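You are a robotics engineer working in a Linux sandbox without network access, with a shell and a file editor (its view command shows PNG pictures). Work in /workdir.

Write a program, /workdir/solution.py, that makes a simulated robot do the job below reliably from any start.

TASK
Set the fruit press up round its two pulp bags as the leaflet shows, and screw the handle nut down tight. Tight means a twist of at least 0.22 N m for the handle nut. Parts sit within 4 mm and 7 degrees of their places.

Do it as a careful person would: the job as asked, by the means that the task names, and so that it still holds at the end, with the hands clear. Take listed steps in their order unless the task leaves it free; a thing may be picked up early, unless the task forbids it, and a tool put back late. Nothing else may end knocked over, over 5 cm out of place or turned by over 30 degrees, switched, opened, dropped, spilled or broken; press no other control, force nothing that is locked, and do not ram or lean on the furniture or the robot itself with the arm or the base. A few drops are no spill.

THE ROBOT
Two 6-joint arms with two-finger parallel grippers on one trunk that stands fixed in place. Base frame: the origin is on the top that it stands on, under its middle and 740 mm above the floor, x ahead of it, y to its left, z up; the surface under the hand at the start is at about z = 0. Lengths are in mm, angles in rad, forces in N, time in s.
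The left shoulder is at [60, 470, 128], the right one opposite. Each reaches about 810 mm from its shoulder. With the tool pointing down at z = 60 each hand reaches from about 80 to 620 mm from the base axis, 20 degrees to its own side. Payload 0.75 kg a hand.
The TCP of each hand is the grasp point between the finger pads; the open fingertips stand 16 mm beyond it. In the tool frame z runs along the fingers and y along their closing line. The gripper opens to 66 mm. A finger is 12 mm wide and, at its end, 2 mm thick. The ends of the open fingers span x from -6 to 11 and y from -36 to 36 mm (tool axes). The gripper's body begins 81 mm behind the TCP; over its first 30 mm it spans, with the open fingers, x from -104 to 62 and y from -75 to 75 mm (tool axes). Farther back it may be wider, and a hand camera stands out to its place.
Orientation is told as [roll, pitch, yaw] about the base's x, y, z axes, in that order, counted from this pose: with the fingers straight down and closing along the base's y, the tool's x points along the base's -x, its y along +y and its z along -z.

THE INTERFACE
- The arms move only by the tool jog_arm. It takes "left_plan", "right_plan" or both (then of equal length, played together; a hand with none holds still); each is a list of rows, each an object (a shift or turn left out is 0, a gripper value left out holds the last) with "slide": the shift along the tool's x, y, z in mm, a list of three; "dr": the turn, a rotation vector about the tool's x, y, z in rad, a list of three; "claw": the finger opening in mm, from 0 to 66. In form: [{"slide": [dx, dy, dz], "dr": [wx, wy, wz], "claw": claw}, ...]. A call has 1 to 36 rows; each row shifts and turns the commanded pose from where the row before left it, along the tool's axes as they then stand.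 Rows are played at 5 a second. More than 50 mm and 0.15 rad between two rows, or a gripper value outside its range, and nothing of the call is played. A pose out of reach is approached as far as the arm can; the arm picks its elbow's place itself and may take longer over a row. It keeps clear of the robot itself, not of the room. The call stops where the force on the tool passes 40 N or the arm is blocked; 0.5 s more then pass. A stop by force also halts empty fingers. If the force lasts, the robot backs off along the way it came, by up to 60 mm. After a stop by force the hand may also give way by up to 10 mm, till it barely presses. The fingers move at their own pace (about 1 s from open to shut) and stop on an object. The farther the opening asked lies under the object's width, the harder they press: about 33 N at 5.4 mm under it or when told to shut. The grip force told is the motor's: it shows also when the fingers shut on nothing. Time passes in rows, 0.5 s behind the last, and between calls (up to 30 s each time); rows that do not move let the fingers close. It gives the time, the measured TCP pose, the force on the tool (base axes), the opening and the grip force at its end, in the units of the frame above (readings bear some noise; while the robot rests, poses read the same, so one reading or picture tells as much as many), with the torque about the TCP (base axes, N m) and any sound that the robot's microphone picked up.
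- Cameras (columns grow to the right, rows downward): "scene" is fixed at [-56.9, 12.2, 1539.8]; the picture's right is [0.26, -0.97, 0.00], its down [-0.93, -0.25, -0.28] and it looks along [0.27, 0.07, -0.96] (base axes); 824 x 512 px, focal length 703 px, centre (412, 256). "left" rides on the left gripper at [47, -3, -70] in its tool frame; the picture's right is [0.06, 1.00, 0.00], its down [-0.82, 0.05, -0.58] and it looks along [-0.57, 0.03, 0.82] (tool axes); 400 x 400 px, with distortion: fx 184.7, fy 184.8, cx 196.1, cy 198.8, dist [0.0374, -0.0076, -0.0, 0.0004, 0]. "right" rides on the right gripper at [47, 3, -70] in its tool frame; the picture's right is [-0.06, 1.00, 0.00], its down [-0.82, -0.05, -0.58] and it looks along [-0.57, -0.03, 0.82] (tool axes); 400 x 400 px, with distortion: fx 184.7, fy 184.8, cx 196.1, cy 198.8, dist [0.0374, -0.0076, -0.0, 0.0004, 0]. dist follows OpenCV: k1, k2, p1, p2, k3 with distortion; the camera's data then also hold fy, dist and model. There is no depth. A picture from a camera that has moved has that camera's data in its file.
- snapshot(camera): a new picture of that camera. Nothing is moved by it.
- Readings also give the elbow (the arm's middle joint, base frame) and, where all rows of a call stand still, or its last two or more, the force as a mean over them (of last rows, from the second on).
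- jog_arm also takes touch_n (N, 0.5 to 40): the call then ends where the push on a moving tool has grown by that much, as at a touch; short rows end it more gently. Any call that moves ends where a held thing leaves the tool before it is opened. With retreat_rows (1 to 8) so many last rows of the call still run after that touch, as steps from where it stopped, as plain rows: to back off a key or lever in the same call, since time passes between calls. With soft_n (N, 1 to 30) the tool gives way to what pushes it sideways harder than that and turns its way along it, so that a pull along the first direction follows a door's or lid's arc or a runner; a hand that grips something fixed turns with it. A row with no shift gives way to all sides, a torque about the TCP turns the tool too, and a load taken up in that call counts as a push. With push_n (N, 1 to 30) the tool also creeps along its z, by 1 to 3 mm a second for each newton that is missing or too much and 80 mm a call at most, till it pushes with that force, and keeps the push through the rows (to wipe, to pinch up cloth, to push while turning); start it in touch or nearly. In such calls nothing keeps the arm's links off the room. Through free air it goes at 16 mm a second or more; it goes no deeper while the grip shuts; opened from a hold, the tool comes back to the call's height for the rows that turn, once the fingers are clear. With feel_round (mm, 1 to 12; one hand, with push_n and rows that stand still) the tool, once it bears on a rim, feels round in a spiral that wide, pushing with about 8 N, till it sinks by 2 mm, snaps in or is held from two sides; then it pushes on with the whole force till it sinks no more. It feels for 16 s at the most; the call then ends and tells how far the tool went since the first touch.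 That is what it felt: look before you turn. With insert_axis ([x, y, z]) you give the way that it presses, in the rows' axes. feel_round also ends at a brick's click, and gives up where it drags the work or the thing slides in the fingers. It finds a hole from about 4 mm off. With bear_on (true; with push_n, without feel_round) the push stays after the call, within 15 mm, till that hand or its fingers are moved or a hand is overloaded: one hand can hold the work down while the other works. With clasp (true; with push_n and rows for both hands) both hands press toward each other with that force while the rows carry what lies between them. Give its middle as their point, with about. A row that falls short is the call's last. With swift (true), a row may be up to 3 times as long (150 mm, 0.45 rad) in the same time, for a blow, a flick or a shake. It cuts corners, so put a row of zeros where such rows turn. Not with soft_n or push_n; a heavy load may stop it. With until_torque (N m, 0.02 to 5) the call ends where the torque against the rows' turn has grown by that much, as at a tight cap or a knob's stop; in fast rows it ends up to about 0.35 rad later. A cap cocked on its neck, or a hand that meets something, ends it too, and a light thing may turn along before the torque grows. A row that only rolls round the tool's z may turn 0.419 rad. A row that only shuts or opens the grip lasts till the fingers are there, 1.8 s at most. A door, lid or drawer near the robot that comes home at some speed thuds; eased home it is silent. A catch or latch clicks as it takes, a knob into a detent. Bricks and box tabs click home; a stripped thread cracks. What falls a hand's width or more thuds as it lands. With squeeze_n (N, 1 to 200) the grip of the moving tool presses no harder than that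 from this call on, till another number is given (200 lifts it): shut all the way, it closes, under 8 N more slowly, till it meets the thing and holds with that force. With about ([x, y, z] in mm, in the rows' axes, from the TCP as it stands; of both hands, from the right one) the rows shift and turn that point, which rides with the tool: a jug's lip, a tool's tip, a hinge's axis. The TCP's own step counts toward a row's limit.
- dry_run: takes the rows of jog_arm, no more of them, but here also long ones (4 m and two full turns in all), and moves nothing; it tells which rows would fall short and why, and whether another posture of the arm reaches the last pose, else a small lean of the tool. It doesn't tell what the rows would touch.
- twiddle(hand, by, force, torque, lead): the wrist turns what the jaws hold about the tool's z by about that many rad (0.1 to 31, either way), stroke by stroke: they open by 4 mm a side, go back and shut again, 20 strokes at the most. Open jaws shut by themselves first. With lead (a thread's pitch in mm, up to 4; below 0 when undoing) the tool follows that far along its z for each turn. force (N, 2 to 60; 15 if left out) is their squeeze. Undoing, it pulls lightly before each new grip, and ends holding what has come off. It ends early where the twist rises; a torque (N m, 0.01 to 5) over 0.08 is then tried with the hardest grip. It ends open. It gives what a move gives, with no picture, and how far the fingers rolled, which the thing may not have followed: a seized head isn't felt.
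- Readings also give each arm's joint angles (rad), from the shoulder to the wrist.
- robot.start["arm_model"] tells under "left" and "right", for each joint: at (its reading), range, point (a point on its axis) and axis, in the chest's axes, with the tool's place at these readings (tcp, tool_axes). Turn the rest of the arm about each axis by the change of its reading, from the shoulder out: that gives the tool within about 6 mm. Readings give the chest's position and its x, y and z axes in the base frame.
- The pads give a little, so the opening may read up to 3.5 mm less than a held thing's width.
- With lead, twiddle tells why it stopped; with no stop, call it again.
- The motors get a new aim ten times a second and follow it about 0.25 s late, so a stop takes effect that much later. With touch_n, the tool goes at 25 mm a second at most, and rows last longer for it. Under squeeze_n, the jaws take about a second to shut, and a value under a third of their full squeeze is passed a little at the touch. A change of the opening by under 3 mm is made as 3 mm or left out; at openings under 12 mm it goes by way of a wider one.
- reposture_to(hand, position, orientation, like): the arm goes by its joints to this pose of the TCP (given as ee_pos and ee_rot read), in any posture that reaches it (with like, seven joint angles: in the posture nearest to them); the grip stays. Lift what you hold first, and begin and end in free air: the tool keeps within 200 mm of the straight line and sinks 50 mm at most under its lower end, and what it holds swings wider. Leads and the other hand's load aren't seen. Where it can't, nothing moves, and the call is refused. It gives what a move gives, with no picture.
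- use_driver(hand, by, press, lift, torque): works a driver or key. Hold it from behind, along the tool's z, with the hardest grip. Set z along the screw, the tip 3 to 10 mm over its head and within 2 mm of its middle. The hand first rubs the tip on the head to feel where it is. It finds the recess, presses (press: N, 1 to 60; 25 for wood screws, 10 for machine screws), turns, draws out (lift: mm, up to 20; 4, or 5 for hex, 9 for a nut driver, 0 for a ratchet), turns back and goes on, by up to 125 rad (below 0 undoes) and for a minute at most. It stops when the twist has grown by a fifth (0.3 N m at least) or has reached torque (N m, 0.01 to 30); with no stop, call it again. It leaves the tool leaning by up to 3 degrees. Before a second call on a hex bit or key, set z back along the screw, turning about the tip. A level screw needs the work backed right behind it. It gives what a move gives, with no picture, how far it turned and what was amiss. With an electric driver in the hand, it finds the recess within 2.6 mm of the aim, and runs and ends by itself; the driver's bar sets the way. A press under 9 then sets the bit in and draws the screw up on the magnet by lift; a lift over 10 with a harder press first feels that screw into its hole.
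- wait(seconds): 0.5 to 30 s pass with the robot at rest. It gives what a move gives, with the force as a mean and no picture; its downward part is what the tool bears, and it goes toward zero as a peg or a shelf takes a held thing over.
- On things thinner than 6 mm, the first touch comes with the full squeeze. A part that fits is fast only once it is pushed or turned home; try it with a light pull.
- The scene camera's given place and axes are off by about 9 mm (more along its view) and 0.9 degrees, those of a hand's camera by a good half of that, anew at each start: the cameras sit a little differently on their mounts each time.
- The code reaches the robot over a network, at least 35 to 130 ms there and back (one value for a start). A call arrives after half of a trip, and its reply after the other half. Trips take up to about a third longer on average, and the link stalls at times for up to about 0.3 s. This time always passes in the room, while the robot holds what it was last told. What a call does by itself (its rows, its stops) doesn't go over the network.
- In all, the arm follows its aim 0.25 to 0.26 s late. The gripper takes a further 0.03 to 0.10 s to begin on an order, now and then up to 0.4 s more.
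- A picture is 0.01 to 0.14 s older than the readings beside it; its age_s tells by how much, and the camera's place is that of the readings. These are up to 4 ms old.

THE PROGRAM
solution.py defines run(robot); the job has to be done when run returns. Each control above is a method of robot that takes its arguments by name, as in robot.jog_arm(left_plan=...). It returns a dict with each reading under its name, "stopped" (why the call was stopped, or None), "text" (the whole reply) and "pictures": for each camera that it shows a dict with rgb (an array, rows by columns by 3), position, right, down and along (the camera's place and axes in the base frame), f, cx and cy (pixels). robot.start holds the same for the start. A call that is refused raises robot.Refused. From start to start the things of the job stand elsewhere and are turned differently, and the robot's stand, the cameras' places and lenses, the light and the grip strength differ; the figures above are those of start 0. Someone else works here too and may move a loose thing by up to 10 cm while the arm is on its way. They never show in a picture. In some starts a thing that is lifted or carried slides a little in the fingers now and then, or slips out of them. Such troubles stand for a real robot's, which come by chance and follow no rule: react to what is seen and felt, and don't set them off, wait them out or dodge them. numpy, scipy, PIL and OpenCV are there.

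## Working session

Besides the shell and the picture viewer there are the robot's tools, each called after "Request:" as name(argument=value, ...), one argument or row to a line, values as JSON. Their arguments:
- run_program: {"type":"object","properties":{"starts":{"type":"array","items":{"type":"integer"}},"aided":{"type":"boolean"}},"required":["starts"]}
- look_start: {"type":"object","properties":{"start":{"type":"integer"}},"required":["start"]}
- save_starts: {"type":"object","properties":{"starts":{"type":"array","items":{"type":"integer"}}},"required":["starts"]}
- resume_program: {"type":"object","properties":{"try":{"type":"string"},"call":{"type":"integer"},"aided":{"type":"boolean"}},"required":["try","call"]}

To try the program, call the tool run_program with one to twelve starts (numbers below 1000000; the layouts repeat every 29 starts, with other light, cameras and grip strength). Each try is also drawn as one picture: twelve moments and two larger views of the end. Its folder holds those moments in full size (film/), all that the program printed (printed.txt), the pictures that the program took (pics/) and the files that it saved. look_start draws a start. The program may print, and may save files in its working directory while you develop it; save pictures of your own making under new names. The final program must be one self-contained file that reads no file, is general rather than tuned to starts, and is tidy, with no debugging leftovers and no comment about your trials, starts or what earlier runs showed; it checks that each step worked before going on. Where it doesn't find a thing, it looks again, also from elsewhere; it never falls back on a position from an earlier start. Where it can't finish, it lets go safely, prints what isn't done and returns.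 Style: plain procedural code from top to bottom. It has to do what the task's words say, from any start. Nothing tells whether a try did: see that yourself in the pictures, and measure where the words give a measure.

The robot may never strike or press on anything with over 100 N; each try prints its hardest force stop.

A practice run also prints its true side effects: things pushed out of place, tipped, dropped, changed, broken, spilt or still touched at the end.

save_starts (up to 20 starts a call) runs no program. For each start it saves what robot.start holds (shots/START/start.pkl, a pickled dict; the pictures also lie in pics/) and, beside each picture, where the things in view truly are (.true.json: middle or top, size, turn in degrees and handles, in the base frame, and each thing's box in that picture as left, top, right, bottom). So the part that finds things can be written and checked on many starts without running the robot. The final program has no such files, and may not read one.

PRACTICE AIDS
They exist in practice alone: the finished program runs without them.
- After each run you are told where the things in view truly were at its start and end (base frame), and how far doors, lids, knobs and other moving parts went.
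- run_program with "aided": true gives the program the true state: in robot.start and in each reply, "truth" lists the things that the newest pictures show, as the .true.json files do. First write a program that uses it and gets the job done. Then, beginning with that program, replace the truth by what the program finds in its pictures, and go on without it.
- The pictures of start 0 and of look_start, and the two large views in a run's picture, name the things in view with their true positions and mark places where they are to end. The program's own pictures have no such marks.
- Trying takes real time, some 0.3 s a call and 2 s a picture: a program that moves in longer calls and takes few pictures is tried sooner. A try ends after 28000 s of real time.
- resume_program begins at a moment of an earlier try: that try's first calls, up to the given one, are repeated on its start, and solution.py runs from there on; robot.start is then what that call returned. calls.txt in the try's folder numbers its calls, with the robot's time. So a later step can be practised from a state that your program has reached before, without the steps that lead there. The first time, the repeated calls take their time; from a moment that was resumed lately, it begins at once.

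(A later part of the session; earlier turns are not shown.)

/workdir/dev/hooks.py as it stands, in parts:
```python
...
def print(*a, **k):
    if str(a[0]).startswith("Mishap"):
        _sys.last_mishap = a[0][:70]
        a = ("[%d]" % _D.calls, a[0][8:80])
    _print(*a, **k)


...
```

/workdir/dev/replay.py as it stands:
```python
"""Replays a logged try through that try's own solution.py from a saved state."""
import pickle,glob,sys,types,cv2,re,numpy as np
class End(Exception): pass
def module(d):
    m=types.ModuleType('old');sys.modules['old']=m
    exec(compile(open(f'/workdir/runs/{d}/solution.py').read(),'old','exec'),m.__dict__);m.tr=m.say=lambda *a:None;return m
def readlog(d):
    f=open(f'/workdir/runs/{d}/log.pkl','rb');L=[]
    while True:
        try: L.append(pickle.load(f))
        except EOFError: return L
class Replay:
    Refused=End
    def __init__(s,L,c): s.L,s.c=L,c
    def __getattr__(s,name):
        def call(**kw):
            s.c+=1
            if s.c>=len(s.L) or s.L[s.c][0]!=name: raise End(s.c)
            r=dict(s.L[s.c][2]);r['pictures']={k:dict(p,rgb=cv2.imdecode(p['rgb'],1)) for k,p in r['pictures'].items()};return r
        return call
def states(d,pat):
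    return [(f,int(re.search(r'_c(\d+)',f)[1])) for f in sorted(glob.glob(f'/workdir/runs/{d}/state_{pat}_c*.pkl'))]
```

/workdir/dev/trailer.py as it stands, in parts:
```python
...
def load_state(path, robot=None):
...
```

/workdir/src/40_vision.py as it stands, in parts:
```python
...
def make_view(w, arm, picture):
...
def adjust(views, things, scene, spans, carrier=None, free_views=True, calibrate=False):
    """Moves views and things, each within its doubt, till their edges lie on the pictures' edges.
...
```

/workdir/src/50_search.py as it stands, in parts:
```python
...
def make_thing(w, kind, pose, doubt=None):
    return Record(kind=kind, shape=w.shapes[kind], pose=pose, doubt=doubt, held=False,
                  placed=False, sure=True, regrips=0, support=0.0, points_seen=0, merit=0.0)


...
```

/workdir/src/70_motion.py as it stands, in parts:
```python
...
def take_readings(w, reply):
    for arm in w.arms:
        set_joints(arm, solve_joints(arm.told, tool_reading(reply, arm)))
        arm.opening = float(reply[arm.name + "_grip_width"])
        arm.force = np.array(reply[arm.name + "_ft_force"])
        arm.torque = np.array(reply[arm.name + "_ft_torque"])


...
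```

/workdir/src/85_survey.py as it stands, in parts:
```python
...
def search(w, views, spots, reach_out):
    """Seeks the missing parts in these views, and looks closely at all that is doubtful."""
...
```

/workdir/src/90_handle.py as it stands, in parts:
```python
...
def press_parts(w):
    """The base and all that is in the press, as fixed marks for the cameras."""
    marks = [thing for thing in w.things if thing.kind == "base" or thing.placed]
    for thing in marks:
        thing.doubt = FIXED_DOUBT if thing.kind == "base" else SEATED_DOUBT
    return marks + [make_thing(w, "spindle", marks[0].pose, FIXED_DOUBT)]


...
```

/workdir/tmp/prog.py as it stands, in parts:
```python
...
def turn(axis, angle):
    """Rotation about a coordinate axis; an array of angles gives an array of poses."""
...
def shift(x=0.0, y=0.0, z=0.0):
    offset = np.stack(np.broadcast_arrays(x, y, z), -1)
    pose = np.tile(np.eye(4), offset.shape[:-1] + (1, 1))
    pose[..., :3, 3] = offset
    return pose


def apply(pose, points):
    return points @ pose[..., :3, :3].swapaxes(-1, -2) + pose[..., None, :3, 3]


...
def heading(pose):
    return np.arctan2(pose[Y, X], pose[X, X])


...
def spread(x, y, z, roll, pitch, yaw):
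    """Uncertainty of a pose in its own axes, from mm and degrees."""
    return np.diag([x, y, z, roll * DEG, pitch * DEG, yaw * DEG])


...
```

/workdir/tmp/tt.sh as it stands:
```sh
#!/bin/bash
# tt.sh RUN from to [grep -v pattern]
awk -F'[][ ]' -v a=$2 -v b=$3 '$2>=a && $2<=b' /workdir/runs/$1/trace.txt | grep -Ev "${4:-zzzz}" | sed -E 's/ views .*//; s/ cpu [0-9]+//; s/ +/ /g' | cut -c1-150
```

```bash
cd /workdir; cat src/70_motion.py; sed -n 200,420p src/80_plan.py
```

```text
# ---------------------------------------------------------------- moving the arms

# Per joint, in rad: the lag from friction, and what each mm of the hand's lever adds to it and to the sag.
FRICTION_LAG = np.array([2.8, -1.8, 2.5, 2.5, 3, 2]) / 1e3
FRICTION_GROWTH = np.array([0, 3.1, 1.5, 0, 0, 0]) / 1e5
SAG_GROWTH = np.array([0, 3.7, 3, 0, 0, 0]) / 1e5
TURN_LEVER = 333.0


def tool_reading(reply, arm):
    pose = shift(*reply[arm.name + "_ee_pos"])
    pose[:3, :3] = Rotation.from_euler("xyz", reply[arm.name + "_ee_rot"]).as_matrix()
    return pose @ FINGERS_DOWN


def set_joints(arm, joints):
    arm.joints, arm.tool = joints, tool_pose(arm, joints)
    if arm.load:
        arm.load.pose = arm.tool @ arm.grip


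def take_readings(w, reply):
    for arm in w.arms:
        set_joints(arm, solve_joints(arm.told, tool_reading(reply, arm)))
        arm.opening = float(reply[arm.name + "_grip_width"])
        arm.force = np.array(reply[arm.name + "_ft_force"])
        arm.torque = np.array(reply[arm.name + "_ft_torque"])


def jog(w, arm, rows, **options):
    """Plays the rows. Raises if the load is lost or the arm is stopped; a torque stop is returned."""
    for first in range(0, len(rows), 36):
        reply = w.robot.jog_arm(**{arm.name + "_plan": rows[first:first + 36]}, **options)
        take_readings(w, reply)
        stop, w.last_spot = reply["stopped"], arm.tool[:3, 3]
        if stop:
            arm.lead = np.array([0, 1, 1, 0, 0, 0.0])
        if arm.load and (arm.opening < arm.held_width / 2 - 0.5 or "left the tool" in str(stop)):
            lost, arm.load = arm.load, None
            forget(w, lost)
            raise RuntimeError(f"a {lost.kind} slipped out of the {arm.name} hand")
        if stop and "until_torque" not in options:
            raise RuntimeError(f"the {arm.name} arm was {stop.split(';')[0]}")
        if stop:
            return stop
    return None


def set_fingers(w, arm, opening, **options):
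    jog(w, arm, [{"claw": float(opening)}], **options)


def straight(start, end, spacing=8):
    """Poses along the straight way from one pose to another, without the first."""
    step = pose_step(inv(start) @ end)
    count = int(max(norm(step[:3]), TURN_LEVER * norm(step[3:])) / spacing) + 1
    return np.array([start @ step_pose(step * (k + 1) / count) for k in range(count)])


def aims_for(arm, joints):
    """Tool poses that lead the soft arm through these postures against its weight and friction."""
    upper, fore, _, tool = links(arm.told, joints)
    levers = np.zeros_like(joints)
    for k, link in ((1, upper), (2, fore)):
        levers[:, k] = norm((tool @ shift(z=-110) - link)[:, :2, 3], axis=1)
    bands = np.maximum(FRICTION_LAG + FRICTION_GROWTH * levers, 0.002)
    leads = [arm.lead]
    for change in np.diff(joints, axis=0):
        leads.append(np.clip(leads[-1] + change / 0.002, -1, 1))
    arm.lead = leads[-1]
    return tool_pose(arm.told, joints + bands * leads - SAG_GROWTH * levers)


def drive(w, arm, path, pace, opening=None, **options):
    """Runs the arm through these joint angles at so many mm a row."""
    path = np.vstack([arm.joints, path])
    tools = tool_pose(arm.told, path)
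    steps = np.array([pose_step(step) for step in inv(tools[:-1]) @ tools[1:]])
    lengths = np.max([norm(steps[:, :3], axis=1), TURN_LEVER * norm(steps[:, 3:], axis=1),
                      230 * abs(np.diff(path, axis=0)).max(1)], 0) + 1e-6
    along = np.r_[0, np.cumsum(lengths)]
    fine = np.linspace(0, along[-1], 200)
    speed = np.interp(fine, along[1:], np.broadcast_to(pace, lengths.shape))
    speed[[0, -1]] = np.minimum(speed[[0, -1]], 2)
    speed = np.sqrt((speed ** 2 + 24 * abs(fine[:, None] - fine)).min(1))
    clock = np.r_[0, np.cumsum(np.diff(fine) * 2 / (speed[1:] + speed[:-1]))]
    marks = np.interp(np.linspace(0, clock[-1], int(clock[-1]) + 2), clock, fine)
    joints = np.stack([np.interp(marks, along, angles) for angles in path.T], 1)
    aims = aims_for(arm, joints)
    aims = np.vstack([aims[:1]] + [straight(*pair, 49.5) for pair in zip(aims, aims[1:])])
    rows = [{"slide": step[:3].tolist(), "dr": step[3:].tolist()}
            for step in map(pose_step, inv(aims[:-1]) @ aims[1:])]
    if opening is not None:
        rows[-min(len(rows), 6)]["claw"] = float(opening)
    return jog(w, arm, rows, **options)


def glide(w, arm, tool, pace=10, opening=None):
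    drive(w, arm, solve_joints(arm, straight(arm.tool, tool)), pace, opening)


def misfit(tool, goal, points):
    """How far the worst of these points of the tool is from its goal; the height counts less."""
    return norm((apply(tool, points) - apply(goal, points)) * (1, 1, 0.45), axis=1).max()


def settle(w, arm, tool, tolerance, points=corners([4], [-25, 25], [16])):
    """Corrects the soft arm until these points of the tool are within the tolerance; returns their error."""
    for attempt in range(9):
        error = misfit(arm.tool, tool, points)
        if error < tolerance * (1 + attempt / 8) or attempt == 8:
            return error
        glide(w, arm, arm.tool @ step_pose(pose_step(inv(arm.tool) @ tool) * (1 - 0.6 / (1 + error))), 6)


def go(w, arm, goal, opening=None):
    """Takes the arm to the goal if there is a clear way, and tells whether there was."""
    if norm((goal - arm.joints) * JOINT_LEVERS) < (40 if goal is PARKED else 2):
        if opening and abs(opening - arm.opening) > 1:
            set_fingers(w, arm, opening)
        return True
    route = find_route(w, arm, goal)
    if route is None:
        return False
    path, gaps = route
    drive(w, arm, path, np.clip(0.9 * gaps, 8, 38), opening)
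    if norm((arm.tool - tool_pose(arm, goal))[:3, 3]) > 22:
        set_joints(arm, goal)
        drive(w, arm, path[:-8:-1], 12)
        raise RuntimeError(f"the {arm.name} arm met something on its way")
    return True


def travel(w, arm, goal, opening=None):
    """Takes the arm to the goal, parking the other arm if it bars all ways."""
    if not go(w, arm, goal, opening):
        if not (go(w, other_arm(w, arm), PARKED) and go(w, arm, goal, opening)):
            raise RuntimeError(f"the {arm.name} arm finds no clear way")


def look(w, arm):
    picture = w.robot.snapshot(camera=arm.name)["pictures"][arm.name]
    view = make_view(w, arm, picture)
    set_joints(arm, view.joints)
    return view


def stations_to(w, kind, seat):
    """Where a thing pauses on its way to a seat in the press."""
    outward = unit((seat - w.tray)[:2, 3])
    return np.array([shift(*(out * outward), up) @ seat @ turn(Y, lean * DEG)
                     for out, up, lean in STEPS[kind].stations])


def on_spindle(w, thing):
    """Whether the spindle passes through the thing."""
    spindle = apply(inv(thing.pose) @ w.tray, corners([0], [0], range(8, 205, 4)))
    inside = ((spindle > thing.shape.low) & (spindle < thing.shape.high)).all(1)
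    return not any(STEPS[thing.kind].offset[:2]) and inside.any()


def way_out(w, thing):
    """The shift that takes a thing clear of all round it with the least scraping."""
    if standing(thing.pose):
        return shift(z=LIFT)
    skin = some_points(thing.shape, thing.pose, 300)
    if on_spindle(w, thing):
        return shift(z=w.tray[Z, 3] + 222 - skin[:, Z].min())
    ways = unit(np.vstack([(0, 0, 1), circle(1, 0.15, 8), circle(1, 1.2, 8)]))
    ways = np.vstack([length * ways for length in (LIFT, 70, 110)])
    gaps = make_room(w, [thing]).query(skin + np.linspace(0, ways, 13)[1:, :, None],
                                       distance_upper_bound=12)[0]
    lengths = norm(ways, axis=1)
    prices = ((gaps < 2.5).mean((0, 2)) * lengths * 4 + 0.5 * np.clip(12 - gaps[-1].min(1), 0, None)
              + lengths / 25 + norm(ways[:, :2], axis=1) / 20)
    return shift(*ways[prices.argmin()])


def strain(joints):
    """A price for postures near the ends of the joints' ranges; infinite beyond them."""
    slack = np.minimum(joints - JOINT_LOW, JOINT_HIGH - joints)
    return np.nan_to_num((3 * np.clip(1 - slack / 0.3, 0, 1) ** 2).sum(-1), nan=np.inf)


def rate(room, arm, tools, openings, kind):
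    """A price for each row of tool poses that a hand with such a thing is to pass through."""
    joints = reach(arm, tools)
    prices = (strain(joints) + burden(arm, joints, kind)).max(1)
    prices[~(abs(np.diff(joints, axis=1)).max((1, 2)) < 1.2)] = np.inf
    gaps = np.full(len(tools), FAR)
    for k in range(tools.shape[1]):
        alive = np.flatnonzero(np.isfinite(prices))
        for first in range(0, len(alive), 500):
            rows = alive[first:first + 500]
            gaps[rows] = np.minimum(gaps[rows], clearance(
                room, arm, joints[rows, k], openings[rows], far=14))
        prices[gaps < 0.5] = np.inf
    marks = np.array([(0, 0, 0), (40, 0, -100.0)])
    for failure in arm.failures:
        apart = norm(apply(tools, marks) - apply(failure, marks), axis=(2, 3)).min(1)
        prices += 5 * np.exp(-(apart / 50) ** 2)
    return prices + 6 * np.clip(1 - gaps / 14, 0, 1) ** 3


def pick_tools(pose, grips, lift=shift(z=LIFT)):
    """For each grip, the tool's way: looking, nearing, gripping and lifting."""
    tools = pose @ grips
    return np.stack([tools @ shift(z=-STANDOFF), tools @ shift(z=-25), tools, lift @ tools], -3)


def put_tools(stations, holds):
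    """For each grip, the tool's way: through the stations and back from the last."""
    poses = [stations[0], (stations[0] + stations[1]) / 2, *stations[1:]]
    return np.stack([pose @ holds for pose in poses]
                    + [poses[-1] @ holds @ shift(z=-back) for back in (20, 55)], -3)


def pick_prices(w, thing, grips):
    """The price of picking the thing up, for each arm and grip."""
    room, tools = make_room(w, [thing]), pick_tools(thing.pose, grips.poses, way_out(w, thing))
    return grips.prices + [rate(room, arm, tools, grips.openings, thing.kind) for arm in w.arms]


def put_prices(w, room, kind, place, grips):
    """The price of putting a thing in this place, for each of its seats, each arm and each grip."""
    return np.array([[rate(room, arm, put_tools(stations_to(w, kind, seat), grips.holds),
                           np.minimum(grips.widths + GAPE, WIDE_OPEN), kind)
                      for arm in w.arms] for seat in place])


def cheapest(prices, count=1):
    """The indices of the lowest finite prices."""
    order = np.argsort(prices, axis=None)[:count]
    return [np.unravel_index(k, prices.shape) for k in order if np.isfinite(prices.flat[k])]


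def make_move(w, thing, grips, arm, grip, seat, stations, goal):
    """A move of a thing by an arm. Its goal is the "press", the "table" or the other "hand"."""
    return Record(thing=thing, arm=w.arms[arm], grip=grips.poses[grip], hold=grips.holds[grip],
                  width=grips.widths[grip], opening=grips.openings[grip], lift=way_out(w, thing),
                  seat=seat, stations=stations, goal=goal, usual=grips is w.grips[thing.kind])


def move_to_press(w, thing, grips, place, prices):
    """The move with the lowest of these prices, which go by seat, arm and grip; or None."""
    for seat, arm, grip in cheapest(prices):
        return make_move(w, thing, grips, arm, grip, place[seat],
                         stations_to(w, thing.kind, place[seat]), "press")
    return None


def free_spots(shape, stance, room):
    """Poses in which a thing could rest on the open table, and a price for each."""
    spots = corners(np.arange(130, 650, 25), np.arange(-400, 401, 25), [15])
    reach_out = norm(apply(stance, shape.skin)[:, :2], axis=1).max()
    gaps = np.min([room.query(spots + (0, 0, up), distance_upper_bound=250)[0]
                   for up in (0, 50, 100)], 0) - reach_out
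    spots, gaps = spots[gaps > 18], gaps[gaps > 18]
    poses = shift(*spots.T[:2])[:, None] @ turn(Z, np.arange(0, 360, 20) * DEG) @ stance
    return poses.reshape(-1, 4, 4), np.repeat(3 * np.clip(1 - gaps / 80, 0, 1) ** 2, poses.shape[1])


def move_to_table(w, thing, grips, firsts, seconds=None, stance=np.eye(4)):
    """A move to a spot on the table, in this stance, or None.

    firsts are the prices of taking the thing now, by arm and grip. If it is to be taken up again,
    seconds are the prices of going on with each of the usual grips.
    """
    room = make_room(w, [thing])
    spots, crowding = free_spots(thing.shape, stance, room)
    lowest = (apply(stance @ grips.holds, hand_centres(grips.openings))[..., Z] - HAND[:, 3]).min(1)
    legs = [(grips, np.where(lowest > -2, firsts + tilt_price(stance @ grips.holds), np.inf))]
    if seconds is not None:
        legs.append((w.grips[thing.kind], seconds))
    hope, tables = crowding + norm((spots - thing.pose)[:, :3, 3], axis=1) / 400, []
    for held, prices in legs:
        options = cheapest(prices, 16)
        totals = np.reshape([prices[arm, grip] + sum(
            strain(reach(w.arms[arm], spots @ held.holds[grip] @ shift(z=-back))) for back in (0, STANDOFF))
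            for arm, grip in options], (len(options), len(spots)))
        tables.append((held, prices, options, totals))
        hope = hope + totals.min(0, initial=np.inf)
    best, move = np.inf, None
    for (spot,) in cheapest(hope + np.random.default_rng(0).uniform(0, 1, len(hope)), 120):
        price, choices = crowding[spot], []
        for held, prices, options, totals in tables:
            arm, grip = options[totals[:, spot].argmin()]
            price += prices[arm, grip] + rate(room, w.arms[arm], pick_tools(
                spots[spot], held.holds[[grip]]), held.openings[[grip]], thing.kind)[0]
            choices.append((arm, grip))
        if price < best:
            best, move = price, (*choices[0], spots[spot], shift(z=OVER_TABLE) @ spots[spot])
    return move and make_move(w, thing, grips, *move, "table")


def meeting_poses(thing, room):
    """Poses of all kinds in the open air between the arms, and a price for each."""
    random = np.random.default_rng(0)
    middles = random.uniform((150, -180, 130), (520, 180, 380), (20000, 3))
    middles = middles[room.query(middles)[0] > thing.shape.radius + 40]
    poses = shift(*middles.T)
    poses[:, :3, :3] = Rotation.from_quat(random.normal(size=(len(poses), 4))).as_matrix()
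    return poses @ shift(*-thing.shape.middle), middles[:, Z] / 100


def move_to_hand(w, thing, grips, firsts, seconds):
    """A move that hands the thing to the other hand, which takes it with a usual grip; or None."""
    room, usual, backs = make_room(w, [thing]), w.grips[thing.kind], shift(z=[0, -25, -STANDOFF])
    meetings, heights = meeting_poses(thing, room)
    pairs = np.full(firsts.shape + usual.prices.shape, np.inf)
    for arm, grip in cheapest(firsts, 60):
        hand = apply(grips.holds[grip] @ backs[:2], hand_centres(grips.widths[grip] + GAPE))
        giver, free = cKDTree(ball_skin(hand, HAND[:, 3])), np.isfinite(seconds[1 - arm])
        gaps = (giver.query(apply(usual.poses[free], hand_centres(usual.openings[free])),
                            distance_upper_bound=45)[0] - HAND[:, 3]).min(1, initial=20)
        pairs[arm, grip, free] = (firsts[arm, grip] + seconds[1 - arm, free]
                                  + np.where(gaps > 4, 60 / (gaps + 2).clip(1), np.inf))
    best, move = np.inf, None
    for arm, grip, take in cheapest(pairs + np.random.default_rng(0).uniform(0, 1.5, pairs.shape), 30):
        giver, taker = w.arms[arm], w.arms[1 - arm]
        gives, takes = grips.holds[grip] @ backs, usual.poses[take] @ backs
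        hope = heights + strain(reach(giver, meetings @ gives[0])) + strain(reach(taker, meetings @ takes[0]))
        for (k,) in cheapest(hope, 6):
            price = pairs[arm, grip, take] + heights[k] + rate(
                room, giver, (meetings[k] @ gives)[None], grips.openings[[grip]], thing.kind)[0] + rate(
                room, taker, (meetings[k] @ takes)[None], usual.openings[[take]], thing.kind)[0]
            if price < best:
                best, move = price, make_move(w, thing, grips, arm, grip, meetings[k], None, "hand")
                move.onward = make_move(w, thing, usual, 1 - arm, take, None, None, None)
    return move


def onward_prices(w, thing):
    """The price of going on with each arm and usual grip, once the thing has been set right."""
    usual = w.grips[thing.kind]
    if thing.kind != next_kind(w):
        return np.array([usual.prices, usual.prices])
    room = make_room(w, [thing])
    return usual.prices + np.min([put_prices(w, room, thing.kind, place, usual).min(0)
                                  for place in free_places(w, thing.kind)], 0)


def plan_with(w, thing, grips, firsts, to_press):
    """A move with one of these grips: into the press, else upright onto the table, else to the other hand."""
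    best = np.argsort(firsts.min(0))[:400]
    best = best[np.isfinite(firsts.min(0)[best])]
    if not len(best):
        return None
    grips, firsts = subset(grips, best), firsts[:, best]
    if to_press and thing.kind == next_kind(w):
        room, places = make_room(w, [thing]), free_places(w, thing.kind)
        prices = np.array([firsts + put_prices(w, room, thing.kind, place, grips) for place in places])
        for place, *_ in cheapest(prices):
            return move_to_press(w, thing, grips, places[place], prices[place])
    seconds = onward_prices(w, thing)
    return (move_to_table(w, thing, grips, firsts, seconds)
            or move_to_hand(w, thing, grips, firsts, seconds))


def plan_awkward(w, thing):
    """A move for a thing that has fallen, or that no usual grip can take; or None."""
    for slants in (np.eye(4)[None], grip_slants()):
        on_its_back = thing.kind == "bag" and thing.pose[Z, X] < -0.95 and len(slants) > 1
        grips = rocking_grips(thing) if on_its_back else awkward_grips(w, thing, slants)
        move = len(grips.poses) and plan_with(w, thing, grips, pick_prices(w, thing, grips), True)
        if move:
```

```bash
cd /workdir; cat > tmp/d1.py <<'E'
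import sys;sys.path.insert(0,'dev')
from replay import *
from multiprocessing import Pool
def leans(m,w,L,calls,load=None):
    V=[]
    for c in calls:
        n,kw,r=L[c];m.take_readings(w,r);arm=[a for a in w.arms if a.name==kw['camera']][0]
        p=r['pictures'][arm.name];V.append(m.make_view(w,arm,dict(p,rgb=cv2.imdecode(p['rgb'],1))))
    marks=m.press_parts(w);st=[t for t in marks if t.kind=='stave'];poses=[t.pose for t in marks]
    for sp in ((6,4),(2.5,2)):
        m.adjust(V,marks,w.things,sp)
        for t,p in zip(marks,poses): t.pose=p
    out=[]
    for t in st:
        a=round(m.heading(m.inv(w.tray)@t.pose)/m.DEG/45)*45%360
        seat=w.tray@m.turn(m.Z,a*m.DEG)@m.shift(66.5,0,7.2);best=[]
        for lean in (-1,1.5,4,6.5):
            tr=m.make_thing(w,'stave',seat@m.turn(m.Y,-lean*m.DEG),m.spread(.4,.6,.4,.6,1.2,1))
            m.adjust(V,[tr],[tr if i is t else i for i in w.things],(3,2),free_views=False)
            top=m.apply(m.inv(w.tray)@tr.pose,np.array([[-6.5,0,120.]]))[0]
            best.append((tr.support,np.hypot(*top[:2]),tr.points_seen))
        b=max(best);out.append((a,'%4.1f(%.1f)'%(b[1],b[0])))
    return ' '.join(x for _,x in sorted(out))
def one(d):
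    m=module(d);L=readlog(d);o=[]
    S=states(d,'??_*');seen=0
    T=open(f'runs/{d}/trace.txt').read()
    for f,c in S:
        k=f.split('_')[-2]
        if k in('hoop','board','block') and re.search(r'\[%d \d+\] seated'%c,T):
            w=m.load_state(f,Replay(L,c))
            n=sum(t.placed for t in w.things)
            if n>14: continue
            o.append(f'{d} c{c:<5} {k:6}{n} '+leans(m,w,L,[c-1,c]))
    return '\n'.join(o)
if __name__=='__main__':
    with Pool(4) as p:
        for r in p.imap(one,sys.argv[1:]): print(r,flush=True);print()
E
nproc; timeout 550 python tmp/d1.py $(ls runs | grep ^022)
```

```text
2multiprocessing.pool.RemoteTraceback: 
"""
Traceback (most recent call last):
  File "/workdir/tmp/d1.py", line 34, in one
    o.append(f'{d} c{c:<5} {k:6}{n} '+leans(m,w,L,[c-1,c]))
                                      ~~~~~^^^^^^^^^^^^^^^
  File "/workdir/tmp/d1.py", line 7, in leans
    n,kw,r=L[c];m.take_readings(w,r);arm=[a for a in w.arms if a.name==kw['camera']][0]
                ~~~~~~~~~~~~~~~^^^^^
  File "old", line 1333, in take_readings
  File "old", line 1320, in tool_reading
KeyError: 'left_ee_pos'
"""

The above exception was the direct cause of the following exception:

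Traceback (most recent call last):
  File "/workdir/tmp/d1.py", line 38, in <module>
    for r in p.imap(one,sys.argv[1:]): print(r,flush=True);print()
             ~~~~~~^^^^^^^^^^^^^^^^^^
KeyError: 'left_ee_pos'
```

```bash
cd /workdir; python - <<'E'
s=open('tmp/d1.py').read()
s=s.replace("n,kw,r=L[c];m.take_readings(w,r);","n,kw,r=L[c];m.take_readings(w,[x[2] for x in L[:c] if 'left_ee_pos' in x[2]][-1]);").replace("Pool(4)","Pool(2)")
open('tmp/d1.py','w').write(s)
E
timeout 550 python tmp/d1.py $(ls runs | grep ^022)
```

```text
022_start38 c500   hoop  11 60.6(0.8) 60.0(0.7) 59.6(0.6) 60.3(0.7) 60.1(0.8) 61.2(0.8) 61.2(0.7) 60.4(0.7)
022_start38 c523   board 12 60.5(0.6) 60.3(0.6) 57.1(0.6) 59.1(0.7) 57.9(0.3) 61.6(0.6) 58.8(0.8) 60.3(0.7)
022_start38 c552   board 13 60.5(0.7) 59.8(0.7) 59.1(0.6) 59.5(0.6) 59.4(0.6) 60.8(0.6) 59.4(0.6) 60.5(0.6)
022_start38 c611   block 14 61.0(0.6) 60.8(0.6) 58.9(0.7) 58.9(0.7) 56.8(0.4) 60.6(0.7) 63.0(0.4) 60.2(0.5)

022_start51 c451   hoop  11 60.0(0.7) 60.3(0.7) 59.7(0.6) 61.2(0.8) 60.2(0.8) 60.6(0.3) 61.0(0.7) 60.6(0.6)
022_start51 c478   board 12 59.7(0.7) 60.8(0.7) 57.5(0.6) 57.3(0.3) 61.2(0.4) 60.6(0.6) 57.7(0.6) 60.0(0.8)
022_start51 c510   board 13 59.9(0.7) 59.8(0.7) 59.9(0.6) 60.1(0.5) 60.0(0.6) 60.9(0.6) 60.3(0.6) 60.3(0.7)
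022_start51 c540   block 14 59.6(0.6) 60.7(0.7) 60.1(0.9) 59.4(0.7) 59.7(0.6) 61.2(0.4) 60.4(0.5) 61.1(0.6)

022_start52 c402   hoop  11 60.9(0.8) 59.6(0.7) 59.3(0.5) 59.1(0.9) 60.0(0.8) 61.4(0.4) 61.1(0.7) 60.7(0.7)
022_start52 c426   board 12 60.7(0.5) 59.6(0.7) 55.1(0.7) 58.4(0.7) 57.9(0.5) 60.5(0.7) 47.8(0.7) 61.1(0.7)
022_start52 c477   board 13 58.7(0.7) 57.8(0.8) 59.0(0.7) 58.3(0.6) 58.8(0.8) 62.8(0.8) 60.8(0.6) 59.8(0.5)
022_start52 c508   block 14 60.8(0.6) 60.4(0.7) 59.2(0.6) 57.7(0.3) 59.9(0.8) 57.0(0.4) 61.1(0.8) 60.3(0.7)

022_start60 c429   hoop  11 59.7(0.6) 59.4(0.8) 60.0(0.7) 60.4(0.5) 60.5(0.7) 60.4(0.6) 60.0(0.6) 59.8(0.8)
022_start60 c455   board 12 61.2(0.4) 62.5(0.4) 56.3(0.7) 59.4(0.5) 59.4(0.7) 60.2(0.6) 59.9(0.7) 59.9(0.6)
022_start60 c487   board 13 59.7(0.6) 59.2(0.7) 58.5(0.8) 61.8(0.6) 60.4(0.6) 58.3(0.5) 58.5(0.3) 59.6(0.6)
022_start60 c515   block 14 59.9(0.6) 60.9(0.7) 59.4(0.8) 60.9(0.6) 60.4(0.8) 59.3(0.6) 59.4(0.6) 60.1(0.5)

022_start63 c431   hoop  11 59.0(0.8) 58.7(0.6) 58.4(0.6) 59.9(0.7) 60.8(0.9) 60.8(0.8) 60.4(0.8) 59.4(0.6)
022_start63 c457   board 12 58.7(0.6) 61.7(0.6) 55.6(0.6) 59.1(0.7) 60.1(0.7) 60.1(0.6) 61.7(0.8) 59.3(0.8)
022_start63 c485   board 13 58.8(0.6) 59.0(0.6) 58.2(0.6) 56.2(0.4) 60.4(0.5) 61.8(0.6) 60.8(0.7) 59.5(0.5)
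022_start63 c540   block 14 59.9(0.6) 60.2(0.4) 58.4(0.8) 59.0(0.7) 60.1(0.8) 61.9(0.6) 60.2(0.7) 61.1(0.7)

022_start64 c600   hoop  11 59.9(0.6) 61.2(0.6) 60.3(0.7) 59.9(0.6) 60.9(0.7) 60.9(0.5) 60.5(0.8) 60.2(0.7)
022_start64 c634   board 12 59.4(0.6) 59.8(0.7) 56.0(0.7) 58.3(0.6) 58.9(0.6) 61.2(0.7) 60.4(0.6) 60.0(0.6)
022_start64 c666   board 13 59.1(0.5) 59.3(0.4) 57.3(0.8) 59.3(0.6) 57.5(0.5) 60.4(0.5) 62.9(0.4) 60.2(0.6)
022_start64 c695   block 14 64.5(0.7) 63.6(0.6) 62.0(0.4) 53.8(0.3) 57.8(0.7) 58.2(0.4) 62.4(0.5) 60.4(0.6)

022_start66 c454   hoop  11 60.5(0.8) 59.6(0.8) 59.3(0.6) 59.4(0.8) 60.1(0.8) 60.9(0.3) 61.1(0.8) 60.6(0.7)
022_start66 c481   board 12 58.3(0.7) 59.5(0.7) 59.3(0.6) 59.0(0.8) 58.1(0.3) 59.9(0.7) 60.7(0.8) 60.0(0.8)
022_start66 c512   board 13 57.7(0.5) 59.6(0.6) 57.0(0.4) 61.0(0.6) 60.8(0.6) 60.7(0.6) 60.4(0.8) 60.0(0.6)
022_start66 c570   block 14 60.8(0.7) 60.6(0.5) 59.1(0.8) 58.9(0.7) 59.4(0.8) 60.2(0.7) 61.1(0.6) 60.4(0.6)

022_start68 c458   hoop  11 59.8(0.8) 59.9(0.8) 60.5(0.6) 60.6(0.8) 60.7(0.8) 61.1(0.3) 58.8(0.5) 59.7(0.7)
022_start68 c485   board 12 60.7(0.8) 60.7(0.4) 57.2(0.6) 59.3(0.6) 60.3(0.6) 60.6(0.7) 49.0(0.7) 58.1(0.7)
022_start68 c518   board 13 52.7(0.4) 48.5(0.5) 58.3(0.6) 64.4(0.4) 62.7(0.3) 63.1(0.5) 58.0(0.6) 51.2(0.7)

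022_start70 c610   hoop  11 61.1(0.7) 60.0(0.7) 59.7(0.6) 59.9(0.7) 59.8(0.7) 58.8(0.4) 60.4(0.6) 61.8(0.4)
022_start70 c681   board 12 48.4(0.7) 60.6(0.7) 60.4(0.6) 59.0(0.7) 45.5(0.4) 59.5(0.6) 47.1(0.5) 58.1(0.6)
022_start70 c1363  board 13 57.4(0.5) 57.8(0.6) 59.0(0.8) 63.2(0.5) 59.8(0.5) 60.9(0.4) 59.0(0.4) 58.2(0.6)
022_start70 c1390  block 14 60.2(0.7) 60.4(0.7) 62.2(0.5) 59.2(0.8) 61.6(0.9) 60.1(0.7) 60.7(0.7) 60.4(0.5)

022_start71 c399   hoop  11 61.0(0.8) 60.9(0.7) 58.9(0.5) 59.0(0.8) 59.2(0.7) 60.5(0.8) 61.7(0.8) 61.3(0.7)
022_start71 c421   board 12 60.9(0.8) 61.0(0.6) 57.9(0.6) 58.8(0.6) 59.0(0.6) 59.4(0.8) 59.6(0.8) 61.1(0.7)
022_start71 c450   board 13 60.3(0.6) 60.6(0.5) 58.7(0.5) 53.6(0.4) 58.8(0.7) 59.6(0.7) 58.8(0.8) 59.7(0.7)
022_start71 c569   block 14 61.8(0.7) 60.9(0.6) 61.6(0.5) 55.4(0.5) 59.6(0.7) 59.4(0.8) 60.9(0.7) 61.7(0.7)

022_start75 c402   hoop  11 59.1(0.5) 59.8(0.6) 60.6(0.7) 61.1(0.8) 60.6(0.6) 58.5(0.5) 59.5(0.8) 59.0(0.7)
022_start75 c433   board 12 61.8(0.3) 63.0(0.4) 57.6(0.8) 60.7(0.5) 60.1(0.6) 59.6(0.8) 59.6(0.8) 58.4(0.7)
022_start75 c464   board 13 59.2(0.9) 59.5(0.8) 58.9(0.7) 60.6(0.7) 56.8(0.4) 61.2(0.4) 59.6(0.7) 59.0(0.6)
022_start75 c496   block 14 56.3(0.5) 59.8(0.7) 61.4(0.3) 60.7(0.9) 61.0(0.3) 61.2(0.4) 57.7(0.5) 60.3(0.6)

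022_start79 c464   hoop  11 60.4(0.7) 60.5(0.7) 61.5(0.8) 60.2(0.8) 60.5(0.8) 59.7(0.5) 60.8(0.3) 60.5(0.8)
022_start79 c515   board 12 60.0(0.7) 60.1(0.5) 60.8(0.7) 60.6(0.6) 60.4(0.6) 63.2(0.5) 56.0(0.7) 59.8(0.6)
022_start79 c542   board 13 56.0(0.5) 60.0(0.8) 59.9(0.9) 61.0(0.7) 57.2(0.6) 57.8(0.4) 57.4(0.6) 61.2(0.5)
022_start79 c571   block 14 61.6(0.7) 59.9(0.6) 60.1(0.7) 60.1(0.7) 59.4(0.8) 57.6(0.3) 61.9(0.4) 61.3(0.7)
```

```bash
cd /workdir; cat > tmp/d2.py <<'E'
import sys;sys.path.insert(0,'dev');sys.path.insert(0,'tmp')
from replay import *
from d1 import leans
for d in sys.argv[1:]:
    m=module(d);L=readlog(d);T=open(f'runs/{d}/trace.txt').read().split('\n')
    f,c=states(d,'??_board')[0];w=m.load_state(f,Replay(L,c))
    rel=[l for l in T if 'fingers' in l and int(l[1:].split()[0])<c][-1];k=int(rel[1:].split()[0])
    arm=[a for a in w.arms if a.name in rel][0];o=[]
    low=[l for l in T if 'lower' in l and int(l[1:].split()[0])<c][-1]
    for j in (k-1,k):
        m.take_readings(w,L[j][2]);t=m.inv(w.tray)@arm.tool;o.append(t)
    a=np.degrees(np.arctan2(o[0][1,3],o[0][0,3]))%360
    z=o[0][:3,2]
    print(d,arm.name,'lug %.0f'%a,'tilt %.0f'%np.degrees(np.arccos(-z[2])),'moved',(o[1]-o[0])[:3,3].round(1),low.split('lower')[1][:45],'|',leans(m,w,L,[c-1,c]))
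E
timeout 550 python tmp/d2.py $(ls runs | grep '^02[12]') | sed -E 's/\([0-9]\.[0-9]\)//g'
```

```text
021_start35 left lug 94 tilt 50 moved [ 0.4 -0.2  0.5]  True (-0.1 0.0 -1.3 | -0.3 -0.1 -0.1) | 59.2 60.4 59.4 59.3 57.7 58.6 59.0 60.2Traceback (most recent call last):
  File "/workdir/tmp/d2.py", line 14, in <module>
    print(d,arm.name,'lug %.0f'%a,'tilt %.0f'%np.degrees(np.arccos(-z[2])),'moved',(o[1]-o[0])[:3,3].round(1),low.split('lower')[1][:45],'|',leans(m,w,L,[c-1,c]))
                                                                                                                                             ~~~~~^^^^^^^^^^^^^^^
  File "/workdir/tmp/d1.py", line 7, in leans
    n,kw,r=L[c];m.take_readings(w,[x[2] for x in L[:c] if 'left_ee_pos' in x[2]][-1]);arm=[a for a in w.arms if a.name==kw['camera']][0]
                                                                                                                        ~~^^^^^^^^^^
KeyError: 'camera'
```

```bash
cd /workdir; tmp/tt.sh 022_start70 610 690 "glide|route|settle" | head -50; cat src/20_arms.py | sed -n 1,60p
```

```text
[610 1290] CHECK (1.0 0.6 3.3 | -0.0 -0.2 -2.0) sup 0.48 n 225
[610 1290] fill 0.84 1.5
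[610 1290] seated (1.0 0.6 3.3 | -0.0 -0.2 -2.0)
[610 1290] ==== MOVE 21 hoop left press usual tilt 20/20 w 23 from [259. 596. 9.] to [399. 104. 151.] lift [ 0. 0. 38.]
[611 1296] travel True left err 4.0
[612 1304] travel True right err 0.7
[613 1304] locate (-0.1 0.5 1.8 | -0.1 0.0 0.5) merit 0.52
[617 1309] fingers left 0 -> 23.8
[619 1317] travel True left err 2.0
[621 1317] fit (-1.2 -0.0 -4.9 | 0.1 0.5 0.5) sup 0.16 n 739
[623 1317] seek_load (5.4 0.5 3.5 | -1.0 12.7 3.8)
[623 1317] fit (3.2 1.4 -4.1 | 3.5 -2.1 -0.2) sup 0.33 n 779
[624 1321] RECOVER [398.66 187.84 300.53] Mishap: a hoop slipped out of the left hand.
[625 1325] travel True left err 0.5
[626 1326] travel True right err 8.0
[627 1326] travel True left err 0.7
[629 1337] travel True right err 4.2
[630 1337] travel True left err 2.0
[631 1340] travel True right err 2.7
[633 1346] travel True right err 1.5
[634 1349] travel True left err 4.1
[635 1349] travel True right err 1.2
[636 1352] travel True left err 1.7
[637 1352] travel True right err 1.2
[638 1360] travel True left err 2.7
[639 1360] travel True right err 1.3
[640 1365] travel True left err 3.0
[641 1365] SEEK hoop 7
[642 1376] travel True left err 0.8
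[643 1381] travel True right err 2.8
[644 1381] travel True left err 0.9
[645 1388] travel True right err 1.6
[646 1388] travel True left err 1.8
[647 1394] travel True right err 6.4
[649 1400] travel True right err 2.2
[650 1403] travel True left err 4.8
[651 1403] travel True right err 2.8
[652 1408] travel True left err 1.2
[653 1408] travel True right err 3.4
[654 1411] travel True left err 0.8
[655 1411] travel True right err 3.6
[656 1416] travel True left err 1.6
[657 1416] SEEK hoop 7
[657 1416] CLOSELY True False
[657 1416] fill 0.71 1.4
[657 1416] fill 0.96 3.4
[657 1416] fill 0.93 1.4
[657 1416] fill 0.95 5.2
[657 1416] fill 0.93 4.2
[657 1416] fill 0.82 2.0
# ---------------------------------------------------------------- the arms' geometry

UPPER_ARM, FOREARM, WRIST_TO_TCP = (59.55, 300.0), 300.0, 199.8
JOINT_LOW = np.array([-2.6, -1.6, 0.42, -2.95, 0.27, -2.95])
JOINT_HIGH = np.array([2.6, 1.15, 2.9, 2.95, 2.1, 2.95])
FINGERS_DOWN = turn(Y, np.pi)
FLANGE = turn(Y, np.pi / 2)
WIDE_OPEN = 66.0


def links(arm, joints):
    """Poses of upper arm, forearm, wrist and tool when the motors read these angles."""
    q = np.moveaxis(joints + arm.offsets, -1, 0)
    upper = arm.stand @ turn(Z, arm.sense * q[0]) @ turn(Y, q[1])
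    fore = upper @ shift(UPPER_ARM[0], 0, UPPER_ARM[1]) @ turn(Y, q[2] - np.pi / 2)
    wrist = fore @ shift(FOREARM) @ turn(X, arm.sense * q[3]) @ turn(Y, q[4])
    tool = wrist @ shift(WRIST_TO_TCP) @ turn(X, arm.sense * q[5]) @ FLANGE
    return upper, fore, wrist, tool


def tool_pose(arm, joints):
    return links(arm, joints)[3]


def solve_joints(arm, tool):
    """Motor angles for a tool pose, with the elbow up and the wrist bent forward."""
    tool = inv(arm.stand) @ tool
    wrist = tool[..., :3, 3] - WRIST_TO_TCP * tool[..., :3, Z]
    upper, crank = np.hypot(*UPPER_ARM), np.arctan2(*UPPER_ARM)
    cosine = ((wrist ** 2).sum(-1) - upper ** 2 - FOREARM ** 2) / (2 * upper * FOREARM)
    bend = np.arccos(np.clip(cosine, -1, 1))
    waist = np.arctan2(wrist[..., Y], wrist[..., X])
    shoulder = (np.arctan2(norm(wrist[..., :2], axis=-1), wrist[..., Z]) - crank
                - np.arctan2(FOREARM * np.sin(bend), upper + FOREARM * np.cos(bend)))
    rest = turn(Y, np.pi / 2 - shoulder - bend - crank) @ turn(Z, -waist) @ tool @ FLANGE.T
    return np.stack([arm.sense * waist, shoulder, bend + crank,
                     arm.sense * np.arctan2(rest[..., Y, X], -rest[..., Z, X]),
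                     np.arccos(np.clip(rest[..., X, X], -1, 1)),
                     arm.sense * np.arctan2(rest[..., X, Y], rest[..., X, Z])], -1) - arm.offsets


def reach(arm, tool):
    """Like solve_joints, but nan where a joint would leave its range."""
    joints = solve_joints(arm, tool)
    within = ((joints >= JOINT_LOW) & (joints <= JOINT_HIGH)).all(-1, keepdims=True)
    return np.where(within, joints, np.nan)


def joint_twists(arm, joints):
    upper, fore, wrist, _ = links(arm, joints)
    axes = np.array([arm.sense * arm.stand[:3, Z], upper[:3, Y], fore[:3, Y],
                     arm.sense * fore[:3, X], wrist[:3, Y], arm.sense * wrist[:3, X]])
    points = np.array([link[:3, 3] for link in (upper, upper, fore, wrist, wrist, wrist)])
    return np.c_[np.cross(points, axes), axes].T


def shoulder_load(arm, joints, mass):
    """The torque in N m that the arm's weight and a load of so many kg put on the shoulder."""
    _, fore, wrist, tool = links(arm, joints)
    levers = [norm((link - arm.stand)[..., :2, 3], axis=-1) for link in (fore, wrist, tool)]
```

```bash
cd /workdir; for d in $(ls runs | grep '^02[12]'); do timeout 100 python tmp/d2.py $d 2>/dev/null; done | sed -E 's/\([0-9]\.[0-9]\)//g'
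```

```text
021_start35 left lug 94 tilt 50 moved [ 0.4 -0.2  0.5]  True (-0.1 0.0 -1.3 | -0.3 -0.1 -0.1) | 59.2 60.4 59.4 59.3 57.7 58.6 59.0 60.2
021_start55 left lug 94 tilt 20 moved [ 0.4  0.1 -0. ]  True (0.1 -1.1 -0.1 | -0.4 -0.1 0.3) | 59.0 56.6 61.9 60.6 60.3 59.1 59.5 48.4
022_start38 left lug 89 tilt 20 moved [ 0.   0.  -0.2]  True (-1.4 -1.2 -0.5 | 0.1 0.3 0.2) | 60.5 60.3 57.1 59.1 57.9 61.6 58.8 60.3
022_start51 left lug 90 tilt 20 moved [-0.4  1.2 -0.1]  True (0.7 -0.3 -0.5 | 0.0 -0.0 -0.3) | 59.7 60.8 57.5 57.3 61.2 60.6 57.7 60.0
022_start52 left lug 87 tilt 10 moved [ 0.6 -0.3 -0.4]  True (0.4 -0.1 -0.9 | -0.1 0.1 -0.2) | 60.7 59.6 55.1 58.4 57.9 60.5 47.8 61.1
022_start60 left lug 93 tilt 20 moved [-0.1 -0.1 -0.5]  True (-0.6 -0.0 -1.7 | 0.0 0.1 0.2) | 61.2 62.5 56.3 59.4 59.4 60.2 59.9 59.9
022_start63 left lug 88 tilt 20 moved [ 0.   0.  -0.1]  True (-0.4 0.1 -0.4 | -0.0 -0.4 -0.4) | 58.7 61.7 55.6 59.1 60.1 60.1 61.7 59.3
022_start64 left lug 93 tilt 50 moved [ 0.  -0.5 -0.6]  True (-1.7 -0.5 -0.9 | 0.5 0.4 0.2) | 59.4 59.8 56.0 58.3 58.9 61.2 60.4 60.0
022_start66 left lug 90 tilt 30 moved [ 0.3 -0.7 -0.2]  True (-1.9 -0.3 0.1 | 0.2 0.2 0.2) | 58.3 59.5 59.3 59.0 58.1 59.9 60.7 60.0
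022_start68 left lug 95 tilt 21 moved [-0.4  0.7 -0.2]  True (0.7 0.2 -0.9 | -0.4 -0.3 0.1) | 60.7 60.7 57.2 59.3 60.3 60.6 49.0 58.1
022_start70 left lug 90 tilt 84 moved [-0.7 -0.2  0.4]  True (-0.7 -0.2 0.2 | -0.1 0.2 0.1) | 48.4 60.6 60.4 59.0 45.5 59.5 47.1 58.1
022_start71 left lug 94 tilt 31 moved [ 0.3  0.3 -0.2]  True (0.6 1.2 -1.7 | 0.0 0.1 -0.3) | 60.9 61.0 57.9 58.8 59.0 59.4 59.6 61.1
022_start75 left lug 93 tilt 13 moved [ 0.9 -0.3 -0.6]  True (-0.8 -0.4 -2.1 | 0.1 -0.1 -0.2) | 61.8 63.0 57.6 60.7 60.1 59.6 59.6 58.4
022_start79 right lug 272 tilt 10 moved [ 0.2 -0.5 -0.4]  True (-0.3 1.1 -2.4 | -0.3 0.2 0.2) | 60.0 60.1 60.8 60.6 60.4 63.2 56.0 59.8
```

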